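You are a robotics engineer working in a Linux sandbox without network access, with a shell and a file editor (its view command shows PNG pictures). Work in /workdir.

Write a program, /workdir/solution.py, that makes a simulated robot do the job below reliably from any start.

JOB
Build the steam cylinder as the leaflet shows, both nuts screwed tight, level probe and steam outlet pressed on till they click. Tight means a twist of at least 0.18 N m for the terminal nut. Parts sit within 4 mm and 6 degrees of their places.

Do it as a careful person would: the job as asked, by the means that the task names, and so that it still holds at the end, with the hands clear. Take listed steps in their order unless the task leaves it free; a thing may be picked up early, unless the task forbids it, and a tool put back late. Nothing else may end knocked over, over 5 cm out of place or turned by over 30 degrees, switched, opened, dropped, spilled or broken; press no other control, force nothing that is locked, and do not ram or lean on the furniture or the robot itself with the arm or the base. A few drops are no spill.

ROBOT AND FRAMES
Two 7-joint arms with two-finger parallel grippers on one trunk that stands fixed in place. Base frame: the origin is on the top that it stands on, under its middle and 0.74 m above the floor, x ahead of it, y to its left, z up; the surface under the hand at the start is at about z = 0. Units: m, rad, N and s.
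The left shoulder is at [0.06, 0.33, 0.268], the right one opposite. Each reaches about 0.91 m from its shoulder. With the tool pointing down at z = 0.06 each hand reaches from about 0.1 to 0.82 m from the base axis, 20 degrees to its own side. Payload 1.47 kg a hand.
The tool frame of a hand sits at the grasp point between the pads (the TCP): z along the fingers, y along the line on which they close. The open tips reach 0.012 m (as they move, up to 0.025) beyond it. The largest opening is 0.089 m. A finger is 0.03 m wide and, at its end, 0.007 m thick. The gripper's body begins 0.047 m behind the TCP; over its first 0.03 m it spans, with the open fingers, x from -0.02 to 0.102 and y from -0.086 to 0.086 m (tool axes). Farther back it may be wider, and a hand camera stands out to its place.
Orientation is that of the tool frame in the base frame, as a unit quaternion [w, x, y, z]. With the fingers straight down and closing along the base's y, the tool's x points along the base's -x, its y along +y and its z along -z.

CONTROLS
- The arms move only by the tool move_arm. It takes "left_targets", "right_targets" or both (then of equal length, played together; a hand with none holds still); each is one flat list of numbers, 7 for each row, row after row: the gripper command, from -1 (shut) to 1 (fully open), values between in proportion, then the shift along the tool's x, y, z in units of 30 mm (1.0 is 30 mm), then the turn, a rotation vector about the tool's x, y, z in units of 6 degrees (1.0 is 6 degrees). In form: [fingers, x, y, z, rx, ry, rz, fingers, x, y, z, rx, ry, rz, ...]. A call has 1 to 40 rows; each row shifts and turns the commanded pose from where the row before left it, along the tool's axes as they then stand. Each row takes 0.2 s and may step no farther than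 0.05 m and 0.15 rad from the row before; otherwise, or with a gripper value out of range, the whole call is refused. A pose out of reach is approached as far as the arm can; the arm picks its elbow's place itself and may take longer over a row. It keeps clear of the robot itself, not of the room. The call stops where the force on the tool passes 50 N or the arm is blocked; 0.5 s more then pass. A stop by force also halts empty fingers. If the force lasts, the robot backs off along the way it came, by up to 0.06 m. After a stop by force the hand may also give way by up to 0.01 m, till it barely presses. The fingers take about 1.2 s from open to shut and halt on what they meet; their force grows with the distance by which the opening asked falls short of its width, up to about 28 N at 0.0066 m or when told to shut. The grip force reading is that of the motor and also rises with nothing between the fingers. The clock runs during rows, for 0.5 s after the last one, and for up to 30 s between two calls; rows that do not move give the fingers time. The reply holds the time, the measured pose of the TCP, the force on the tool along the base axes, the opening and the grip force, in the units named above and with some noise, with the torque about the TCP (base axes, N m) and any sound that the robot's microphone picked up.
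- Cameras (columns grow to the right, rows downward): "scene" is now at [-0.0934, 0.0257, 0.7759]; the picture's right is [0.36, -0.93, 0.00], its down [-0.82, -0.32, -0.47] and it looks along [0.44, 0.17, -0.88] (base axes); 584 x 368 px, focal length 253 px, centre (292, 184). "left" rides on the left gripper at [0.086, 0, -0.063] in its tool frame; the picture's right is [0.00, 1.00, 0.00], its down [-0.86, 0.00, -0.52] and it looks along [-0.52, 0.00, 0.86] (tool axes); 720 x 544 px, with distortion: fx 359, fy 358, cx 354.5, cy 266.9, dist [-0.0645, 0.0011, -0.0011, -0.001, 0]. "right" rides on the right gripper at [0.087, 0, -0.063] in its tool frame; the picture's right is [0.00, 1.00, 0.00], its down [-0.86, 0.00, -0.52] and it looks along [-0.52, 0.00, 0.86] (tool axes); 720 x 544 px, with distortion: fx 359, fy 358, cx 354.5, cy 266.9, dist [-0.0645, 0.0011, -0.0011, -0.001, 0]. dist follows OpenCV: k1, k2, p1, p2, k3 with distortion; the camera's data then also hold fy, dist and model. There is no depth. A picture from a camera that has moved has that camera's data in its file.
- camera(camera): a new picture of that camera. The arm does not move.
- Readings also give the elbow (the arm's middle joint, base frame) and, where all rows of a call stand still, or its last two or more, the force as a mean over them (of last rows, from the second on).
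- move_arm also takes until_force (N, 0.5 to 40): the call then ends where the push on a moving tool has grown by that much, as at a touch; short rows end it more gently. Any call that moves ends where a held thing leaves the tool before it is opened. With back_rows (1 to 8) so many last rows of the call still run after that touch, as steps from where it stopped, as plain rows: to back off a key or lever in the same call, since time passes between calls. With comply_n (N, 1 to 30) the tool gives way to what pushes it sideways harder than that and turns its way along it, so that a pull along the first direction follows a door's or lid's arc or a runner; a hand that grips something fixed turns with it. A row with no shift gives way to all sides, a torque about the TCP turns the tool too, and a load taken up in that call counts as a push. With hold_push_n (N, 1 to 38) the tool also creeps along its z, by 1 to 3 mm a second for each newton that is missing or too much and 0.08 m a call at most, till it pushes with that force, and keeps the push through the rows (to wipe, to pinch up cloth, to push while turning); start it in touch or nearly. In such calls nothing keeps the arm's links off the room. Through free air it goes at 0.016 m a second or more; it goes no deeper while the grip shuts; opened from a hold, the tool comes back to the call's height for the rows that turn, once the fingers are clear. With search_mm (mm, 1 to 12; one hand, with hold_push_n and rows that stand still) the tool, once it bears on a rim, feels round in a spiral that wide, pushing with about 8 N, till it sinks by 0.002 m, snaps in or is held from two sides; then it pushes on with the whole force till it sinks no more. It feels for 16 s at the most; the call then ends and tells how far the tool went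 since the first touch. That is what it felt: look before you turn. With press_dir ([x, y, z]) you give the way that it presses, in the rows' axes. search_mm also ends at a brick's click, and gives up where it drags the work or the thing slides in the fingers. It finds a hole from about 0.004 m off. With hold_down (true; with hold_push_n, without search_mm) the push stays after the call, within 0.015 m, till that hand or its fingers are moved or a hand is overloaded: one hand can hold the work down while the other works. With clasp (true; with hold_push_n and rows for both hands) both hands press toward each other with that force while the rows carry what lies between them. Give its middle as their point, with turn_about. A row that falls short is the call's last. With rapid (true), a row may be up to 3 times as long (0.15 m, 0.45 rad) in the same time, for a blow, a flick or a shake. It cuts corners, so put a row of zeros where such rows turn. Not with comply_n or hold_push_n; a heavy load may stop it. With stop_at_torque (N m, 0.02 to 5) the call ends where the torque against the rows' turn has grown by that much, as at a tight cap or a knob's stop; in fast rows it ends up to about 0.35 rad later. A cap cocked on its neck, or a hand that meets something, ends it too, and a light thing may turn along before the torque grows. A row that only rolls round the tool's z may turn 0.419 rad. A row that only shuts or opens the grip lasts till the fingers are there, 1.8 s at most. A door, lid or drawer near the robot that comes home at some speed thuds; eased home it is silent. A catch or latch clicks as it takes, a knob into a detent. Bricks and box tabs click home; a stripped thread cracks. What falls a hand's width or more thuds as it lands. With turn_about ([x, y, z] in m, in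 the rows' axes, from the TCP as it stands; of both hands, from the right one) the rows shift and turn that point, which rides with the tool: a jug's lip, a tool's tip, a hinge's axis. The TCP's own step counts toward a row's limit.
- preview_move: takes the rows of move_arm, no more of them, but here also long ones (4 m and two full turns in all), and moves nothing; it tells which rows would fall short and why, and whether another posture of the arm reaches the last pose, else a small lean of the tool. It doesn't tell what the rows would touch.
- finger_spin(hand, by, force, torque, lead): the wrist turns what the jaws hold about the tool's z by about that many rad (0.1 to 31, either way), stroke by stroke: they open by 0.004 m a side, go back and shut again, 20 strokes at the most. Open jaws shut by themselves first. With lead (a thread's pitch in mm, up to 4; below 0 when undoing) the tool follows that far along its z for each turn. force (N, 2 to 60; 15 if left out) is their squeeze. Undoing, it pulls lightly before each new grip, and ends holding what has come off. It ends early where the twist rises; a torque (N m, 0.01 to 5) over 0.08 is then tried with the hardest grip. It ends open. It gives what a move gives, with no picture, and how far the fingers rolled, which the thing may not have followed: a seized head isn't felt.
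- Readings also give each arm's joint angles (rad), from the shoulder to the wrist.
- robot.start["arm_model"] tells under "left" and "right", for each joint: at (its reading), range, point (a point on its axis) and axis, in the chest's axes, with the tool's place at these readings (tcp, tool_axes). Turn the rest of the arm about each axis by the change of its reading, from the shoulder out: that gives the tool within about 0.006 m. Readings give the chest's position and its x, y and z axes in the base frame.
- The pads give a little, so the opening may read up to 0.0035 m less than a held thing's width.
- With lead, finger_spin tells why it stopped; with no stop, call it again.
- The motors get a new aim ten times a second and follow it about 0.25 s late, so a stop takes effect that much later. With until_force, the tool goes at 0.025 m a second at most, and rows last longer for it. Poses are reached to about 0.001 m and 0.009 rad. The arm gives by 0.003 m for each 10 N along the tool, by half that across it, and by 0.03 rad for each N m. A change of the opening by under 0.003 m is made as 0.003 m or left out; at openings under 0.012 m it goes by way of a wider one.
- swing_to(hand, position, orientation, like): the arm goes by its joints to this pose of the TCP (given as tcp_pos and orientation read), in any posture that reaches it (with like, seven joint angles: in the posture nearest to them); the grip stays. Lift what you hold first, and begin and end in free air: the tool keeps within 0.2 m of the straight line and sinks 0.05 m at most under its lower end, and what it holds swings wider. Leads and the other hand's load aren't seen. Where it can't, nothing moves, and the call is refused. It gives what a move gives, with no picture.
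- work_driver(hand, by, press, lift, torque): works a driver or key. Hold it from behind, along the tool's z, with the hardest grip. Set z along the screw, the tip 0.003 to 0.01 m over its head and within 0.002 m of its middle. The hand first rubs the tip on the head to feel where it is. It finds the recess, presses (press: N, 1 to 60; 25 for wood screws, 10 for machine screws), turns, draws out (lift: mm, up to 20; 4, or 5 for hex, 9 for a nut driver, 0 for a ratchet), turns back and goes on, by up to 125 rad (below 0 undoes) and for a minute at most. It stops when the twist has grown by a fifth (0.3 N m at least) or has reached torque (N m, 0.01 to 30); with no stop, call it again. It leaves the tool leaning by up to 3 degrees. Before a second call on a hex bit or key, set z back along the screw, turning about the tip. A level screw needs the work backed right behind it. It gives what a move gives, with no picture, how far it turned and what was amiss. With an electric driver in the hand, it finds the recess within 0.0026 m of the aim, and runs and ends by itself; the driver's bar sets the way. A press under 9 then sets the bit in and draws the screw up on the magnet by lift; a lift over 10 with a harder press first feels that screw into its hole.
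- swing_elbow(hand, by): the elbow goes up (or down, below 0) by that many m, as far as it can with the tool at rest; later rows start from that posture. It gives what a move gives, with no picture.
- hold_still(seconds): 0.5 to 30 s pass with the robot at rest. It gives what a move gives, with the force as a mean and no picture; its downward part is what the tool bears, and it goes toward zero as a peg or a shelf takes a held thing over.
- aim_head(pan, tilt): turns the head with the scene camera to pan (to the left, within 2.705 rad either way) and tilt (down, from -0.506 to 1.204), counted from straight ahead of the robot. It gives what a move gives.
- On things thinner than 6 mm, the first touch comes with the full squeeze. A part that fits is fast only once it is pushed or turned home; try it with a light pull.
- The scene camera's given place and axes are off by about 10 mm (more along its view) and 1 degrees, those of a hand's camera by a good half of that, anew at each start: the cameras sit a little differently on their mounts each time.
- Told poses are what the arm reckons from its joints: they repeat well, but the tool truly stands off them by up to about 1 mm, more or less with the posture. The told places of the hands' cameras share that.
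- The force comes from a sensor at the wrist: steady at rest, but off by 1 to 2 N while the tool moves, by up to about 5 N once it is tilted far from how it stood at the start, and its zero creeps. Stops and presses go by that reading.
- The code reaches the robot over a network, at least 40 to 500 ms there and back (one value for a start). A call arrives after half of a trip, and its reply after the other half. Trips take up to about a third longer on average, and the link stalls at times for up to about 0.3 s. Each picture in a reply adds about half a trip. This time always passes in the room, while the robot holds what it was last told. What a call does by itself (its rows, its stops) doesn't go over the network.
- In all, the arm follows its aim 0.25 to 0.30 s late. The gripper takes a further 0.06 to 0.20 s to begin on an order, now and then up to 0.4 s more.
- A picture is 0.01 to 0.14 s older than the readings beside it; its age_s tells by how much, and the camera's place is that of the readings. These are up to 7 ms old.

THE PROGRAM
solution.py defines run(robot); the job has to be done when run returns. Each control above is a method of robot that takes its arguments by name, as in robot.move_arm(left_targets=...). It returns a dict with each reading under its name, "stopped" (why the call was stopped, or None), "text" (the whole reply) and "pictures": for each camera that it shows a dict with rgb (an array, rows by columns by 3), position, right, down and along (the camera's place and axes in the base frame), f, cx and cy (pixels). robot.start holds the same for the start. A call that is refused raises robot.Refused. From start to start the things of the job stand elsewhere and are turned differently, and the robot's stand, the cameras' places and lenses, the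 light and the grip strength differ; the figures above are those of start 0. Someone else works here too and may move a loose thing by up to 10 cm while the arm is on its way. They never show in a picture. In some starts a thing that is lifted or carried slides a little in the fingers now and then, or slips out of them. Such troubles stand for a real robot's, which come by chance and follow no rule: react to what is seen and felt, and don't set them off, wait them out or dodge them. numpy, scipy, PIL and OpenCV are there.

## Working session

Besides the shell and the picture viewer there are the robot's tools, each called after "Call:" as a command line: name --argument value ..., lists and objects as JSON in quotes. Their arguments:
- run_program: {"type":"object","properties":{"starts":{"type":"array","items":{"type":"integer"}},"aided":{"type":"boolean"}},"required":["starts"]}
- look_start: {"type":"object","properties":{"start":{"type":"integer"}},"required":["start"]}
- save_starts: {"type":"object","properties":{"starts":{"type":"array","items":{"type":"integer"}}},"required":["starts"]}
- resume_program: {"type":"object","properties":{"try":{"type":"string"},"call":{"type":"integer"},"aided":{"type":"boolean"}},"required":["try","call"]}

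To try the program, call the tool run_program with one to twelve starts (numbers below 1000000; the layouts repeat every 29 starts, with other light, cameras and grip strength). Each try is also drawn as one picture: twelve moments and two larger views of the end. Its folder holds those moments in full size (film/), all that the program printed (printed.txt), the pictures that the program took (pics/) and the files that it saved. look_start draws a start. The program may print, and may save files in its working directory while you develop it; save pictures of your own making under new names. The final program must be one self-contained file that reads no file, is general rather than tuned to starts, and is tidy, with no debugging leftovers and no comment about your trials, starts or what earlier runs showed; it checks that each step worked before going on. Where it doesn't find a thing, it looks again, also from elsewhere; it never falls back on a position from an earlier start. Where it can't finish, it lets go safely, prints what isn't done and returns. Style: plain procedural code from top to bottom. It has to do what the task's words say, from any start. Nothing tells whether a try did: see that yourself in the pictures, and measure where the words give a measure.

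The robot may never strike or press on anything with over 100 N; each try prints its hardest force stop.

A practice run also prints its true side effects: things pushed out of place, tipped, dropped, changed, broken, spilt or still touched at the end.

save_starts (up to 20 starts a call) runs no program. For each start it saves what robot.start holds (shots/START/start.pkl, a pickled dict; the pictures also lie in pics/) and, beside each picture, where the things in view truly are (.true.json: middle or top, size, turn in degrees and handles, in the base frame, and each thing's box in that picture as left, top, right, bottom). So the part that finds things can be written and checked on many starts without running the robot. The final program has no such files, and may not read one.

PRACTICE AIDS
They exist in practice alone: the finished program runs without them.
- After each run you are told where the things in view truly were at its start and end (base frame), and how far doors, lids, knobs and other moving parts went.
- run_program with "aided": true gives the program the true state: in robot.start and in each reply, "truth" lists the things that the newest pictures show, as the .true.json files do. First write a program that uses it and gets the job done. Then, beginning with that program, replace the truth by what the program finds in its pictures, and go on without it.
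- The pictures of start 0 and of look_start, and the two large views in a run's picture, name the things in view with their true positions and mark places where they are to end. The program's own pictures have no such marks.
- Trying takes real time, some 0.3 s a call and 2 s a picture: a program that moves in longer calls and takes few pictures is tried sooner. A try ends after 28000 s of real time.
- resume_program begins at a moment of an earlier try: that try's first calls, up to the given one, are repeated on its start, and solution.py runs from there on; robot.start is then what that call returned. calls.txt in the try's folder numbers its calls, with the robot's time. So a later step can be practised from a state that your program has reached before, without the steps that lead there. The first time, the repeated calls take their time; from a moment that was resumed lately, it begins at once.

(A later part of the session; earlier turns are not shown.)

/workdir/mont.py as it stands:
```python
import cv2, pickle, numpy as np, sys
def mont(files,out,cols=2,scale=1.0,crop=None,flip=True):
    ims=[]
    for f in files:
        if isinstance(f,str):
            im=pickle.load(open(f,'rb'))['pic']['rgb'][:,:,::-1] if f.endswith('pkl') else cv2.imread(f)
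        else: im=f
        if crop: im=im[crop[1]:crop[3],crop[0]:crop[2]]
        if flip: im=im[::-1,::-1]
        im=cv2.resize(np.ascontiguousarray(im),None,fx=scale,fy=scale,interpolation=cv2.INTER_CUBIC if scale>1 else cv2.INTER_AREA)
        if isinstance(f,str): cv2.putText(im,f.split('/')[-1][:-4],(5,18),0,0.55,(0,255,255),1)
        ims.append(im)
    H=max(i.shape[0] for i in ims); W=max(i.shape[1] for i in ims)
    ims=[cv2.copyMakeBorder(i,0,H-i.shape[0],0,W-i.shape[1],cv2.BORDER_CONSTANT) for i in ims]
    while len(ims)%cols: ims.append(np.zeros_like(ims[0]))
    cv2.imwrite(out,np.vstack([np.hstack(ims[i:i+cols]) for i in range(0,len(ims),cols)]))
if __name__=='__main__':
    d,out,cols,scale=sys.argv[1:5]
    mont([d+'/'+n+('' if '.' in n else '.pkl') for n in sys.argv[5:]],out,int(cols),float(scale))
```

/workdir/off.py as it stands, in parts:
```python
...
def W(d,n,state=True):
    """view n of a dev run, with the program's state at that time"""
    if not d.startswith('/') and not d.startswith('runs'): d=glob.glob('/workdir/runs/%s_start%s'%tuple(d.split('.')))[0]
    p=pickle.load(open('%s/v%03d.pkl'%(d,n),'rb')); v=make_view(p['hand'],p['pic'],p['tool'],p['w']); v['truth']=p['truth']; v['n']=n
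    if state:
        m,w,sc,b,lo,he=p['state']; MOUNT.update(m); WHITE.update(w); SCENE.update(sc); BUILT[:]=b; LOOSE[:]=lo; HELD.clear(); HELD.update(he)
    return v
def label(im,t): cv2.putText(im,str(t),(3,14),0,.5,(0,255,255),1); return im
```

```bash
cd /workdir; for x in "137 3" "129 4" "137 4" "130 5" "136 5" "136 3"; do set -- $x; echo "=== $1 step $2"; awk -v s="STEP $2 " -v e="STEP $(($2+1)) " 'index($0,s){f=1} index($0,e){f=0} f' runs/027_start$1/log.txt | awk '/INJECT/{g=1} g' | grep -v "review\|PREVIEW\|NOSWING" | awk '{$2="";$3="";print}' | cut -c1-170 | head -14; done
```

```text
=== 137 step 3
1014.6   INJECT bar [337.7, -2.1, 269.1]
1016.9   PRINT injected
1016.9   STEP 3 bar
1027.3   seated v153,154 0.04 None
1056.5   identify v159,160 0.55 bar [364.1, -11.3, 17.8] t0.1 h11 ERR [1.1, -0.3, 0.8] true t180 y-79
1056.5   lead 0 v155,156,157,158 0.12 washer [578.0, 362.7, 2.6] t0.0 h-0 ERR [265.0, 323.7, -12.4] true t0 y-112
1065.9   identify v161 0.08 washer [592.1, 368.7, 2.5] t0.0 h0 ERR [279.1, 329.7, -12.5] true t0 y-112
1065.9   lead 1 v155,156,157,158 0.12 washer [335.7, -250.8, 14.5] t0.0 h-0 ERR [-7.3, -226.8, -8.5] true t90 y65
1081.9   identify v162,163 0.14 washer [356.7, -249.2, 19.4] t22.7 h39 ERR [13.7, -225.2, -3.6] true t90 y65
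1081.9   lead 2 v155,156,157,158 0.10 washer [320.2, -250.3, 14.4] t0.0 h0 ERR [-22.8, -226.3, -8.6] true t90 y65
1098.9   identify v164,165 0.07 washer [317.0, -254.2, 2.4] t0.0 h-0 ERR [-26.0, -230.2, -20.6] true t90 y65
1098.9   lead 3 v155,156,157,158 0.08 washer [265.2, -250.1, 14.3] t0.0 h-0 ERR [-77.8, -226.1, -8.7] true t90 y65
1115.8   identify v166,167 0.05 washer [249.6, -249.9, 14.4] t0.0 h-0 ERR [-93.4, -225.9, -8.6] true t90 y65
1134.4   lead 1 v168,169,170,171 0.14 washer [449.9, -251.0, 14.4] t0.0 h-0 ERR [106.9, -227.0, -8.6] true t90 y65
=== 129 step 4
1206.5   INJECT gasket [346.5, 197.3, 262.7]
1209.2   PRINT injected
1209.2   STEP 4 gasket
1218.9   seated v146,147 0.15 None
1235.0   lead 0 v148,149,150,151 0.15 gasket [353.3, 188.1, 151.6] t0.0 h0 ERR [-2.7, -11.9, 0.6] true t20 y-90
1257.9   lead 0 v152,153,154,155 0.12 gasket [355.2, 188.3, 151.1] t0.1 h0 ERR [-0.8, -11.7, 0.1] true t20 y-90
1275.1   lead 0 v156,157,158,159 0.13 gasket [436.9, 358.9, 14.7] t0.0 h0 ERR [80.9, 158.9, -136.3] true t20 y-90
1275.1   lead 1 v156,157,158,159 0.13 gasket [360.7, 174.5, 152.1] t0.0 h0 ERR [4.7, -25.5, 1.1] true t20 y-90
1275.1   stock 7 of 8 l[439, 369] t0 o[209, -31] t101 p[224, -138] t90 w[321, -42] t0 w[321, 18] t0 n[208, -87] t0 n[269, 34] t0
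1275.1   PRINT the gasket was not found
1275.1   STEP 4 gasket
1286.7   seated v160,161 0.15 None
1302.3   lead 0 v162,163,164,165 0.14 gasket [353.0, 188.4, 151.8] t0.1 h0 ERR [-3.0, -11.6, 0.8] true t20 y-90
1302.3   lead 1 v162,163,164,165 0.09 gasket [436.5, 358.5, 14.5] t0.0 h0 ERR [80.5, 158.5, -136.5] true t20 y-90
=== 137 step 4
1908.2   INJECT gasket [351.7, 190.0, 262.6]
1910.5   PRINT injected
1910.5   STEP 4 gasket
1920.8   seated v292,293 0.22 dz 4.0 gasket [363.3, 177.8, 143.5] t3.0 h-0 ERR [-3.7, -1.2, -5.5] true t14 y-91
1951.0   identify v298,299 0.59 lid [440.7, 370.8, 24.9] t0.1 h0 ERR [0.7, 0.8, 0.9] true t0 y-90
1951.0   lead 0 v294,295,296,297 0.10 washer [270.1, -250.8, 14.4] t0.0 h-0 ERR [-72.9, -226.8, -8.6] true t90 y65
1972.3   identify v300,301 0.04 washer [281.1, -249.8, 14.3] t0.0 h-0 ERR [-61.9, -225.8, -8.7] true t90 y65
1972.3   lead 1 v294,295,296,297 0.08 washer [316.9, -250.3, 14.2] t0.0 h-0 ERR [-26.1, -226.3, -8.8] true t90 y65
1989.5   identify v302,303 0.06 washer [329.7, -250.2, 15.0] t0.0 h-0 ERR [-13.3, -226.2, -8.0] true t90 y65
1989.5   lead 2 v294,295,296,297 0.08 washer [374.8, -249.1, 14.4] t0.0 h0 ERR [31.8, -225.1, -8.6] true t90 y65
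2006.5   identify v304,305 0.07 washer [378.9, -249.5, 14.1] t0.0 h-0 ERR [35.9, -225.5, -8.9] true t90 y65
2025.7   lead 1 v306,307,308,309 0.11 washer [265.8, -250.6, 14.6] t0.0 h-0 ERR [-77.2, -226.6, -8.4] true t90 y65
2039.9   identify v310,311 0.06 washer [252.0, -250.6, 14.2] t0.0 h-0 ERR [-91.0, -226.6, -8.8] true t90 y65
2039.9   lead 2 v306,307,308,309 0.10 washer [322.3, 610.7, 14.5] t0.0 h-0 ERR [9.3, 571.7, -0.5] true t0 y-112
=== 130 step 5
1828.0   INJECT lid [377.6, 134.8, 262.9]
1830.7   PRINT injected
1830.7   STEP 5 lid
1840.9   seated v244,245 0.07 None
1859.1   lead 0 v246,247,248,249 0.14 lid [435.2, 250.4, 24.5] t0.0 h25 ERR [0.2, 1.4, 0.5] true t180 y29
1875.0   identify v250,251 0.09 lid [433.6, 249.7, 24.7] t0.0 h-143 ERR [-1.4, 0.7, 0.7] true t180 y29
1875.0   lead 1 v246,247,248,249 0.14 lid [624.1, 269.7, 12.3] t0.0 h164 ERR [189.1, 20.7, -11.7] true t180 y29
1883.0   identify v252 0.12 lid [623.0, 255.6, 12.0] t0.0 h-57 ERR [188.0, 6.6, -12.0] true t180 y29
1883.0   lead 2 v246,247,248,249 0.11 lid [601.8, 435.2, 12.3] t0.0 h-92 ERR [166.8, 186.2, -11.7] true t180 y29
1888.5   identify v253 0.10 lid [601.4, 442.5, 11.9] t0.0 h92 ERR [166.4, 193.5, -12.1] true t180 y29
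1888.5   lead 3 v246,247,248,249 0.10 lid [618.6, 138.3, 12.1] t0.0 h42 ERR [183.6, -110.7, -11.9] true t180 y29
1895.8   identify v254 0.11 lid [618.3, 122.8, 11.9] t0.0 h-70 ERR [183.3, -126.2, -12.1] true t180 y29
1914.3   lead 0 v255,256,257,258 0.17 lid [434.9, 252.8, 24.0] t0.0 h100 ERR [-0.1, 3.8, 0.0] true t180 y29
1929.5   identify v259,260 0.10 lid [433.4, 249.6, 24.7] t0.0 h-150 ERR [-1.6, 0.6, 0.7] true t180 y29
=== 136 step 5
1646.2   INJECT lid [368.7, 257.3, 262.9]
1649.6   PRINT injected
1649.6   STEP 5 lid
1660.4   seated v198,199 0.06 None
1678.6   lead 0 v200,201,202,203 0.16 lid [355.3, 227.3, 162.8] t0.0 h40 ERR [-15.7, -34.7, 1.8] true t0 y-92
1678.6   lead 1 v200,201,202,203 0.15 lid [612.6, 306.9, 12.5] t0.0 h-138 ERR [241.6, 44.9, -148.5] true t0 y-92
1691.5   identify v204 0.15 lid [609.8, 303.7, 12.0] t0.0 h73 ERR [238.8, 41.7, -149.0] true t0 y-92
1713.9   lead 0 v205,206,207,208 0.17 lid [352.7, 225.4, 161.4] t0.0 h-52 ERR [-18.3, -36.6, 0.4] true t0 y-92
1713.9   lead 1 v205,206,207,208 0.11 lid [43.3, 328.7, 12.2] t0.0 h80 ERR [-327.7, 66.7, -148.8] true t0 y-92
1713.9   identify v 0.00 None
1737.3   lead 0 v209,210,211,212 0.16 lid [355.5, 227.6, 155.3] t0.1 h161 ERR [-15.5, -34.4, -5.7] true t0 y-92
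1737.3   lead 1 v209,210,211,212 0.09 lid [601.9, 440.7, 12.1] t0.0 h32 ERR [230.9, 178.7, -148.9] true t0 y-92
1751.8   identify v213 0.14 lid [616.5, 431.5, 12.1] t0.0 h122 ERR [245.5, 169.5, -148.9] true t0 y-92
1751.8   stock 6 of 7 o[208, -34] t101 p[309, -176] t90 w[320, 68] t0 w[320, 8] t0 n[325, 115] t0 n[202, 45] t0
=== 136 step 3
1024.9   INJECT bar [420.5, -35.3, 265.0]
1026.3   move_ r p [419.9, -34.9, 287.4] y-91 l0 q [23, -3, 16, 110, 1, 73, -50] F [-0.1, -0.6, 0.1] w 0.0323 heard: thud
1028.0   PRINT injected
1028.0   STEP 3 bar
1041.2   seated v102,103 0.05 None
1061.9   lead 0 v104,105,106,107 0.29 bar [413.2, -41.0, 53.9] t0.0 h175 ERR [-5.8, -5.0, 17.9] true t17 y91
1075.4   identify v108,109 0.04 bar [417.7, -35.1, 17.2] t0.0 h108 ERR [-1.3, 0.9, -18.8] true t17 y91
1100.2   lead 0 v110,111,112,113 0.23 bar [415.9, -40.6, 54.4] t0.0 h-1 ERR [-3.1, -4.6, 18.4] true t17 y91
1111.1   identify v114,115 0.15 bar [421.7, -41.1, 52.9] t3.0 h-1 ERR [2.7, -5.1, 16.9] true t17 y91
1144.2   identify v120,121 0.16 bar [423.3, -36.8, 55.0] t9.5 h3 ERR [4.3, -0.8, 19.0] true t17 y91
1144.2   stock 8 of 9 l[440, 419] t0 g[270, 419] t0 o[208, -34] t101 p[309, -176] t90 w[320, 68] t0 w[320, 8] t0 n[325, 115] t0 n[202, 45] t0
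1144.2   PRINT the bar was not found
1144.2   STEP 3 bar
1158.5   seated v122,123 0.05 None
```

```bash
cd /workdir; cat > t34.py <<'E'
from off import *
ims=[]
for d,n in (('027.137',159),('027.129',146),('027.137',292),('027.130',250),('027.136',198),('027.136',114),('027.137',155),('027.137',158),('027.130',244)):
    v=W(d,n); ims.append(label(cv2.resize((255*(v['lens']['rgb'][:,:,::-1]/255.)**.8).astype(np.uint8),(600,453)),d+' %d'%n))
mont(ims,'o.png',3,flip=False)
E
python3 t34.py
```

```text
(no output)
```

View /workdir/o.png

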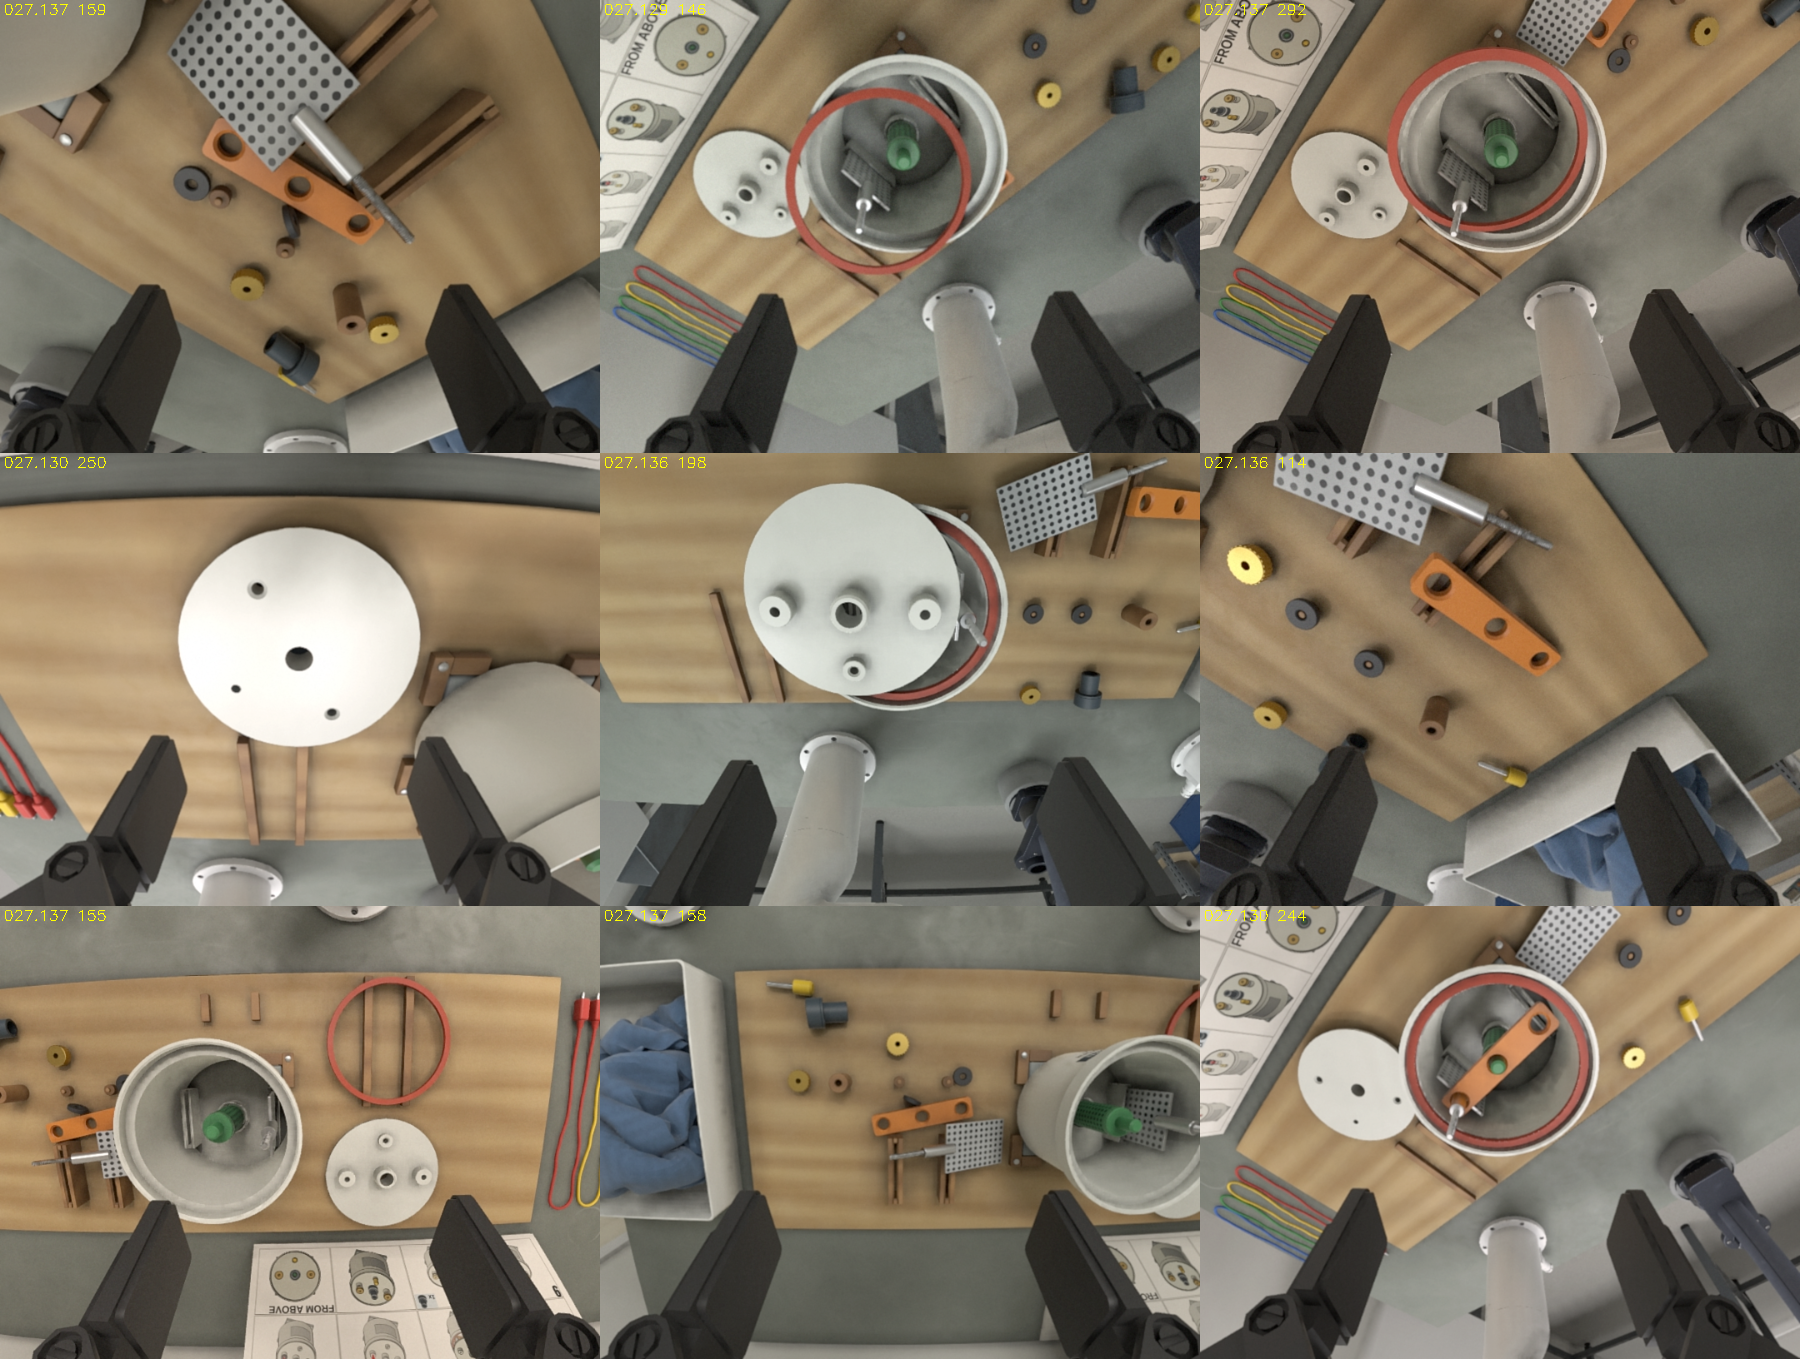

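```bash
cd /workdir; awk 'index($0,"STEP 1 "){f=1} index($0,"STEP 3 "){f=0} f' runs/027_start136/log.txt | grep -v "PREVIEW\|NOSWING" | awk '{$2="";$3="";print}' | sed 's/q \[[^]]*\]//' | cut -c1-200
```

```text
343.8   STEP 1 electrode
352.7   identify v40,41 0.42 electrode [429.8, 66.8, 92.0] t1.1 h88 ERR [-0.2, -1.2, 0.0] true t1 y-90
352.7   grasp left y-182 l0 [430.3, 65.6, 161.6] w 0.0057 open 0.0197 pad [0.0, 0.0, 4.6]
360.1   follow v42 0.32 d [-0.6, 0.3, -0.0] electrode [429.2, 67.1, 92.0] t1.1 h88 ERR [-0.8, -0.9, 0.0] true t1 y-90
371.2   INJECT electrode [428.7, 66.8, 212.7]
373.9   PRINT injected
373.9   STEP 1 electrode
385.7   review v43,44 [355.2, 229.4, 0.1] 0.1 p[0.9, 0.4] [[0.355, 0.23, 0.081]]
385.7   seated v43,44 0.20 None
419.6   identify v49,50 0.44 electrode [426.3, 65.2, 92.1] t2.9 h88 ERR [-0.7, -0.8, 0.1] true t3 y-90
428.5   identify v51,52 0.40 electrode [430.4, 8.5, 92.5] t3.1 h90 ERR [0.4, -0.5, 0.5] true t3 y-90
428.5   stock 11 of 11 e[426, 64] t3 e[430, 9] t3 l[440, 420] t0 g[270, 420] t0 b[225, 230] t0 o[208, -33] t101 p[309, -175] t90 w[320, 69] t0 w[320, 9] t0 n[325, 116] t0 n[202, 46] t0
445.0   identify v53,54 0.46 electrode [426.8, 65.7, 92.2] t3.5 h90 ERR [-0.2, -0.3, 0.2] true t3 y-90
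445.0   grasp left y-180 l0 [427.0, 61.4, 161.7] w 0.0057 open 0.0197 pad [0.0, 0.0, 4.6]
452.7   follow v55 0.43 d [-0.2, -0.3, 0.0] electrode [426.6, 65.4, 92.2] t3.5 h90 ERR [-0.4, -0.6, 0.2] true t3 y-90
476.6   grip v56 0.22 d [0.0, -0.9, -0.0] [0.6, -0.0, 1.4] w 0.0057 electrode [356.1, 280.8, 169.7] t0.6 h89 ERR [0.1, 1.8, -1.3] true t1 y-90 PRIOR [-0.3, 0.1, 0.2]
476.6   review v56 [355.3, 229.2, 0.3] 0.0 p[0.6, 0.5] [[0.355, 0.23, 0.081]]
502.2   move_ l {'hold_push_n': 8, 'search_mm': 4} p [355.6, 277.0, 201.6] y-177 l-0  F [-0.4, -1.5, 9.1] w 0.0057 the left tool went since the first touch: [0.0002, 0.0003, -0.0008]
503.6   sink False dz 27.4 F [0.2, -1.0, 0.8]
521.5   grip v57 0.37 d [0.0, -0.2, 0.0] [0.0, -0.0, -1.0] w 0.0057 electrode [351.8, 279.7, 169.5] t0.8 h90 ERR [-0.2, 0.7, -2.5] true t0 y-73 PRIOR [-0.1, 2.1, -2.5]
521.5   review v57 [355.4, 229.6, 0.4] -0.1 p[0.6, 0.5] [[0.355, 0.23, 0.081]]
547.1   move_ l {'hold_push_n': 8, 'search_mm': 4} p [354.3, 278.9, 200.7] y-181 l-0  F [0.3, -1.5, 8.5] w 0.0057 the left tool went since the first touch: [-0.0026, -0.0002, -0.0009]
548.6   sink False dz 26.6 F [-0.1, -0.9, 1.2]
566.5   grip v58 0.37 d [0.0, 0.0, -0.0] [-0.3, -0.0, 0.3] w 0.0057 electrode [357.1, 279.9, 169.7] t0.7 h89 ERR [1.1, -0.1, -3.3] true t0 y-72 PRIOR [1.1, 0.5, -3.3]
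566.5   review v58 [355.5, 229.7, 0.6] -0.1 p[0.6, 0.5] [[0.355, 0.23, 0.081]]
592.2   move_ l {'hold_push_n': 8, 'search_mm': 4} p [356.3, 278.6, 199.7] y-180 l-1  F [1.0, -1.8, 5.7] w 0.0057 the left tool went since the first touch: [0.0002, -0.0005, -0.0009]
593.5   sink False dz 25.3 F [0.9, -0.8, 1.5]
596.0   PRINT the electrode does not go into its place
596.0   STEP 1 electrode
630.9   review v59,60 [355.9, 229.8, 0.0] 0.1 p[0.6, 0.5] [[0.356, 0.231, 0.081]]
630.9   seated v59,60 0.24 dz 0.9 electrode [353.2, 278.8, 104.9] t1.8 h89 ERR [-95.8, 225.8, 62.9] true t89 y-90
659.4   identify v65,66 0.43 electrode [430.2, 0.5, 92.0] t3.7 h90 ERR [-0.8, -0.5, 0.0] true t3 y-90
659.4   stock 10 of 10 e[430, -1] t4 l[440, 420] t0 g[270, 421] t0 b[225, 230] t0 o[208, -33] t101 p[309, -175] t90 w[320, 69] t0 w[320, 9] t0 n[325, 116] t0 n[202, 46] t0
659.4   RESULT electrode ok 2
659.4   STEP 2 electrode
675.8   identify v67,68 0.41 electrode [430.1, 0.6, 92.3] t3.7 h90 ERR [-0.9, -0.4, 0.3] true t3 y-90
675.8   grasp right y-180 l0 [430.3, -3.9, 161.8] w 0.0057 open 0.0197 pad [0.0, 0.0, 4.6]
683.6   follow v69 0.37 d [-0.0, -0.2, 0.0] electrode [430.1, 0.4, 92.3] t3.7 h90 ERR [-0.9, -0.6, 0.3] true t3 y-90
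691.1   PRINT the right hand met something on its way
691.1   STEP 2 electrode
718.2   review v70,71 [355.8, 229.4, 0.2] -0.1 p[0.6, 0.9] c[-3.2, 49.3] s[-4.3, 49.9] [[0.356, 0.23, 0.081]]
718.2   seated v70,71 0.10 None
751.2   identify v76,77 0.41 electrode [432.0, -0.3, 92.3] t3.6 h90 ERR [-0.0, -0.3, 0.3] true t3 y-90
751.2   stock 10 of 10 e[432, -1] t4 l[440, 419] t0 g[270, 420] t0 b[225, 229] t0 o[208, -34] t101 p[309, -176] t90 w[320, 69] t0 w[320, 9] t0 n[325, 116] t0 n[202, 46] t0
768.2   identify v78,79 0.43 electrode [431.8, -0.1, 92.4] t3.6 h90 ERR [-0.2, -0.1, 0.4] true t3 y-90
768.2   grasp right y-180 l0 [431.9, -4.5, 161.8] w 0.0057 open 0.0197 pad [0.0, 0.0, 4.6]
775.5   follow v80 0.30 d [-0.1, -0.4, 0.0] electrode [431.7, -0.6, 92.4] t3.6 h90 ERR [-0.3, -0.6, 0.4] true t3 y-90
782.8   PRINT the right hand met something on its way
782.8   STEP 2 electrode
811.4   review v81,82 [355.9, 229.2, 0.1] -0.1 p[0.5, 0.2] c[-3.2, 49.3] s[-4.3, 49.9] [[0.356, 0.23, 0.081]]
811.4   seated v81,82 0.12 None
842.6   identify v87,88 0.41 electrode [434.9, -0.7, 92.1] t3.7 h90 ERR [-0.1, -0.7, 0.1] true t3 y-90
842.6   stock 10 of 10 e[435, -2] t4 l[440, 419] t0 g[270, 419] t0 b[225, 229] t0 o[208, -34] t101 p[309, -176] t90 w[320, 68] t0 w[320, 9] t0 n[325, 116] t0 n[202, 45] t0
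861.0   identify v89,90 0.40 electrode [434.9, -0.8, 92.6] t3.6 h90 ERR [-0.1, -0.8, 0.6] true t3 y-90
861.0   grasp right y-180 l0 [435.1, -5.1, 162.1] w 0.0057 open 0.0197 pad [0.0, 0.0, 4.6]
868.8   follow v91 0.32 d [0.2, -0.1, 0.0] electrode [435.0, -0.9, 92.6] t3.6 h90 ERR [0.0, -0.9, 0.6] true t3 y-90
891.4   grip v92 0.41 d [-0.0, 1.7, 0.0] [0.6, -0.0, 0.5] w 0.0057 electrode [356.6, 178.2, 169.9] t0.7 h89 ERR [0.6, -0.8, -0.1] true t0 y-90 PRIOR [0.0, 0.2, 0.3]
891.4   review v92 [355.5, 228.8, 0.4] -0.1 p[0.5, 0.1] c[-3.2, 49.3] s[-4.3, 49.9] [[0.356, 0.23, 0.081]]
901.1   sink True dz 0.0 F [0.1, -0.6, 2.6]
918.4   review v93,94 [355.9, 229.1, 0.1] -0.1 p[0.5, 0.1] c[-3.2, 49.3] s[-4.3, 49.9] [[0.356, 0.23, 0.081]]
918.4   seated v93,94 0.50 dz 1.8 electrode [355.4, 180.7, 105.7] t1.7 h89 ERR [0.4, -0.3, 1.7] true t2 y-90
918.4   RESULT electrode ok 2
```

```bash
cd /workdir; ls; wc -l src/*.py
```

```text
__pycache__
a.txt
allmock.sh
b.txt
cal.pkl
calL0.npy
dev.py
dev2.py
devinj.py
devk.py
e1.py
e2.py
e3.py
e4.py
e5.py
ed.py
gs.py
loader.py
loader_inj.py
m1.pkl
m1.py
m2.pkl
m2.py
meas.py
mock.py
mont.py
o.png
off.py
pics
reg.pkl
reg.py
runs
shots
solution.py
src
src_021
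src_023
src_026
st.pkl
st30.pkl
st33.pkl
st36.pkl
st39.pkl
st40.pkl
st44.pkl
st45.pkl
st54.pkl
start0
t1.py
t10.py
t11.py
t12.py
t13.py
t14.py
t2.py
t20.py
t21.out
t21.py
t22.py
t23.py
t24.py
t25.py
t26.py
t27.py
t28.py
t29.py
t3.py
t30.py
t31.py
t32.py
t33.py
t34.py
t4.py
t5.py
t6.py
t7.py
t8.py
t8h.py
t9.py
t_ik.py
tab.py
v
   88 src/a_head.py
  154 src/b_motion.py
  107 src/c_solids.py
   83 src/d_kit.py
  169 src/e_vision.py
  222 src/f_find.py
  227 src/g_plan.py
  245 src/h_move.py
   88 src/i_handle.py
  213 src/j_build.py
 1596 total
```

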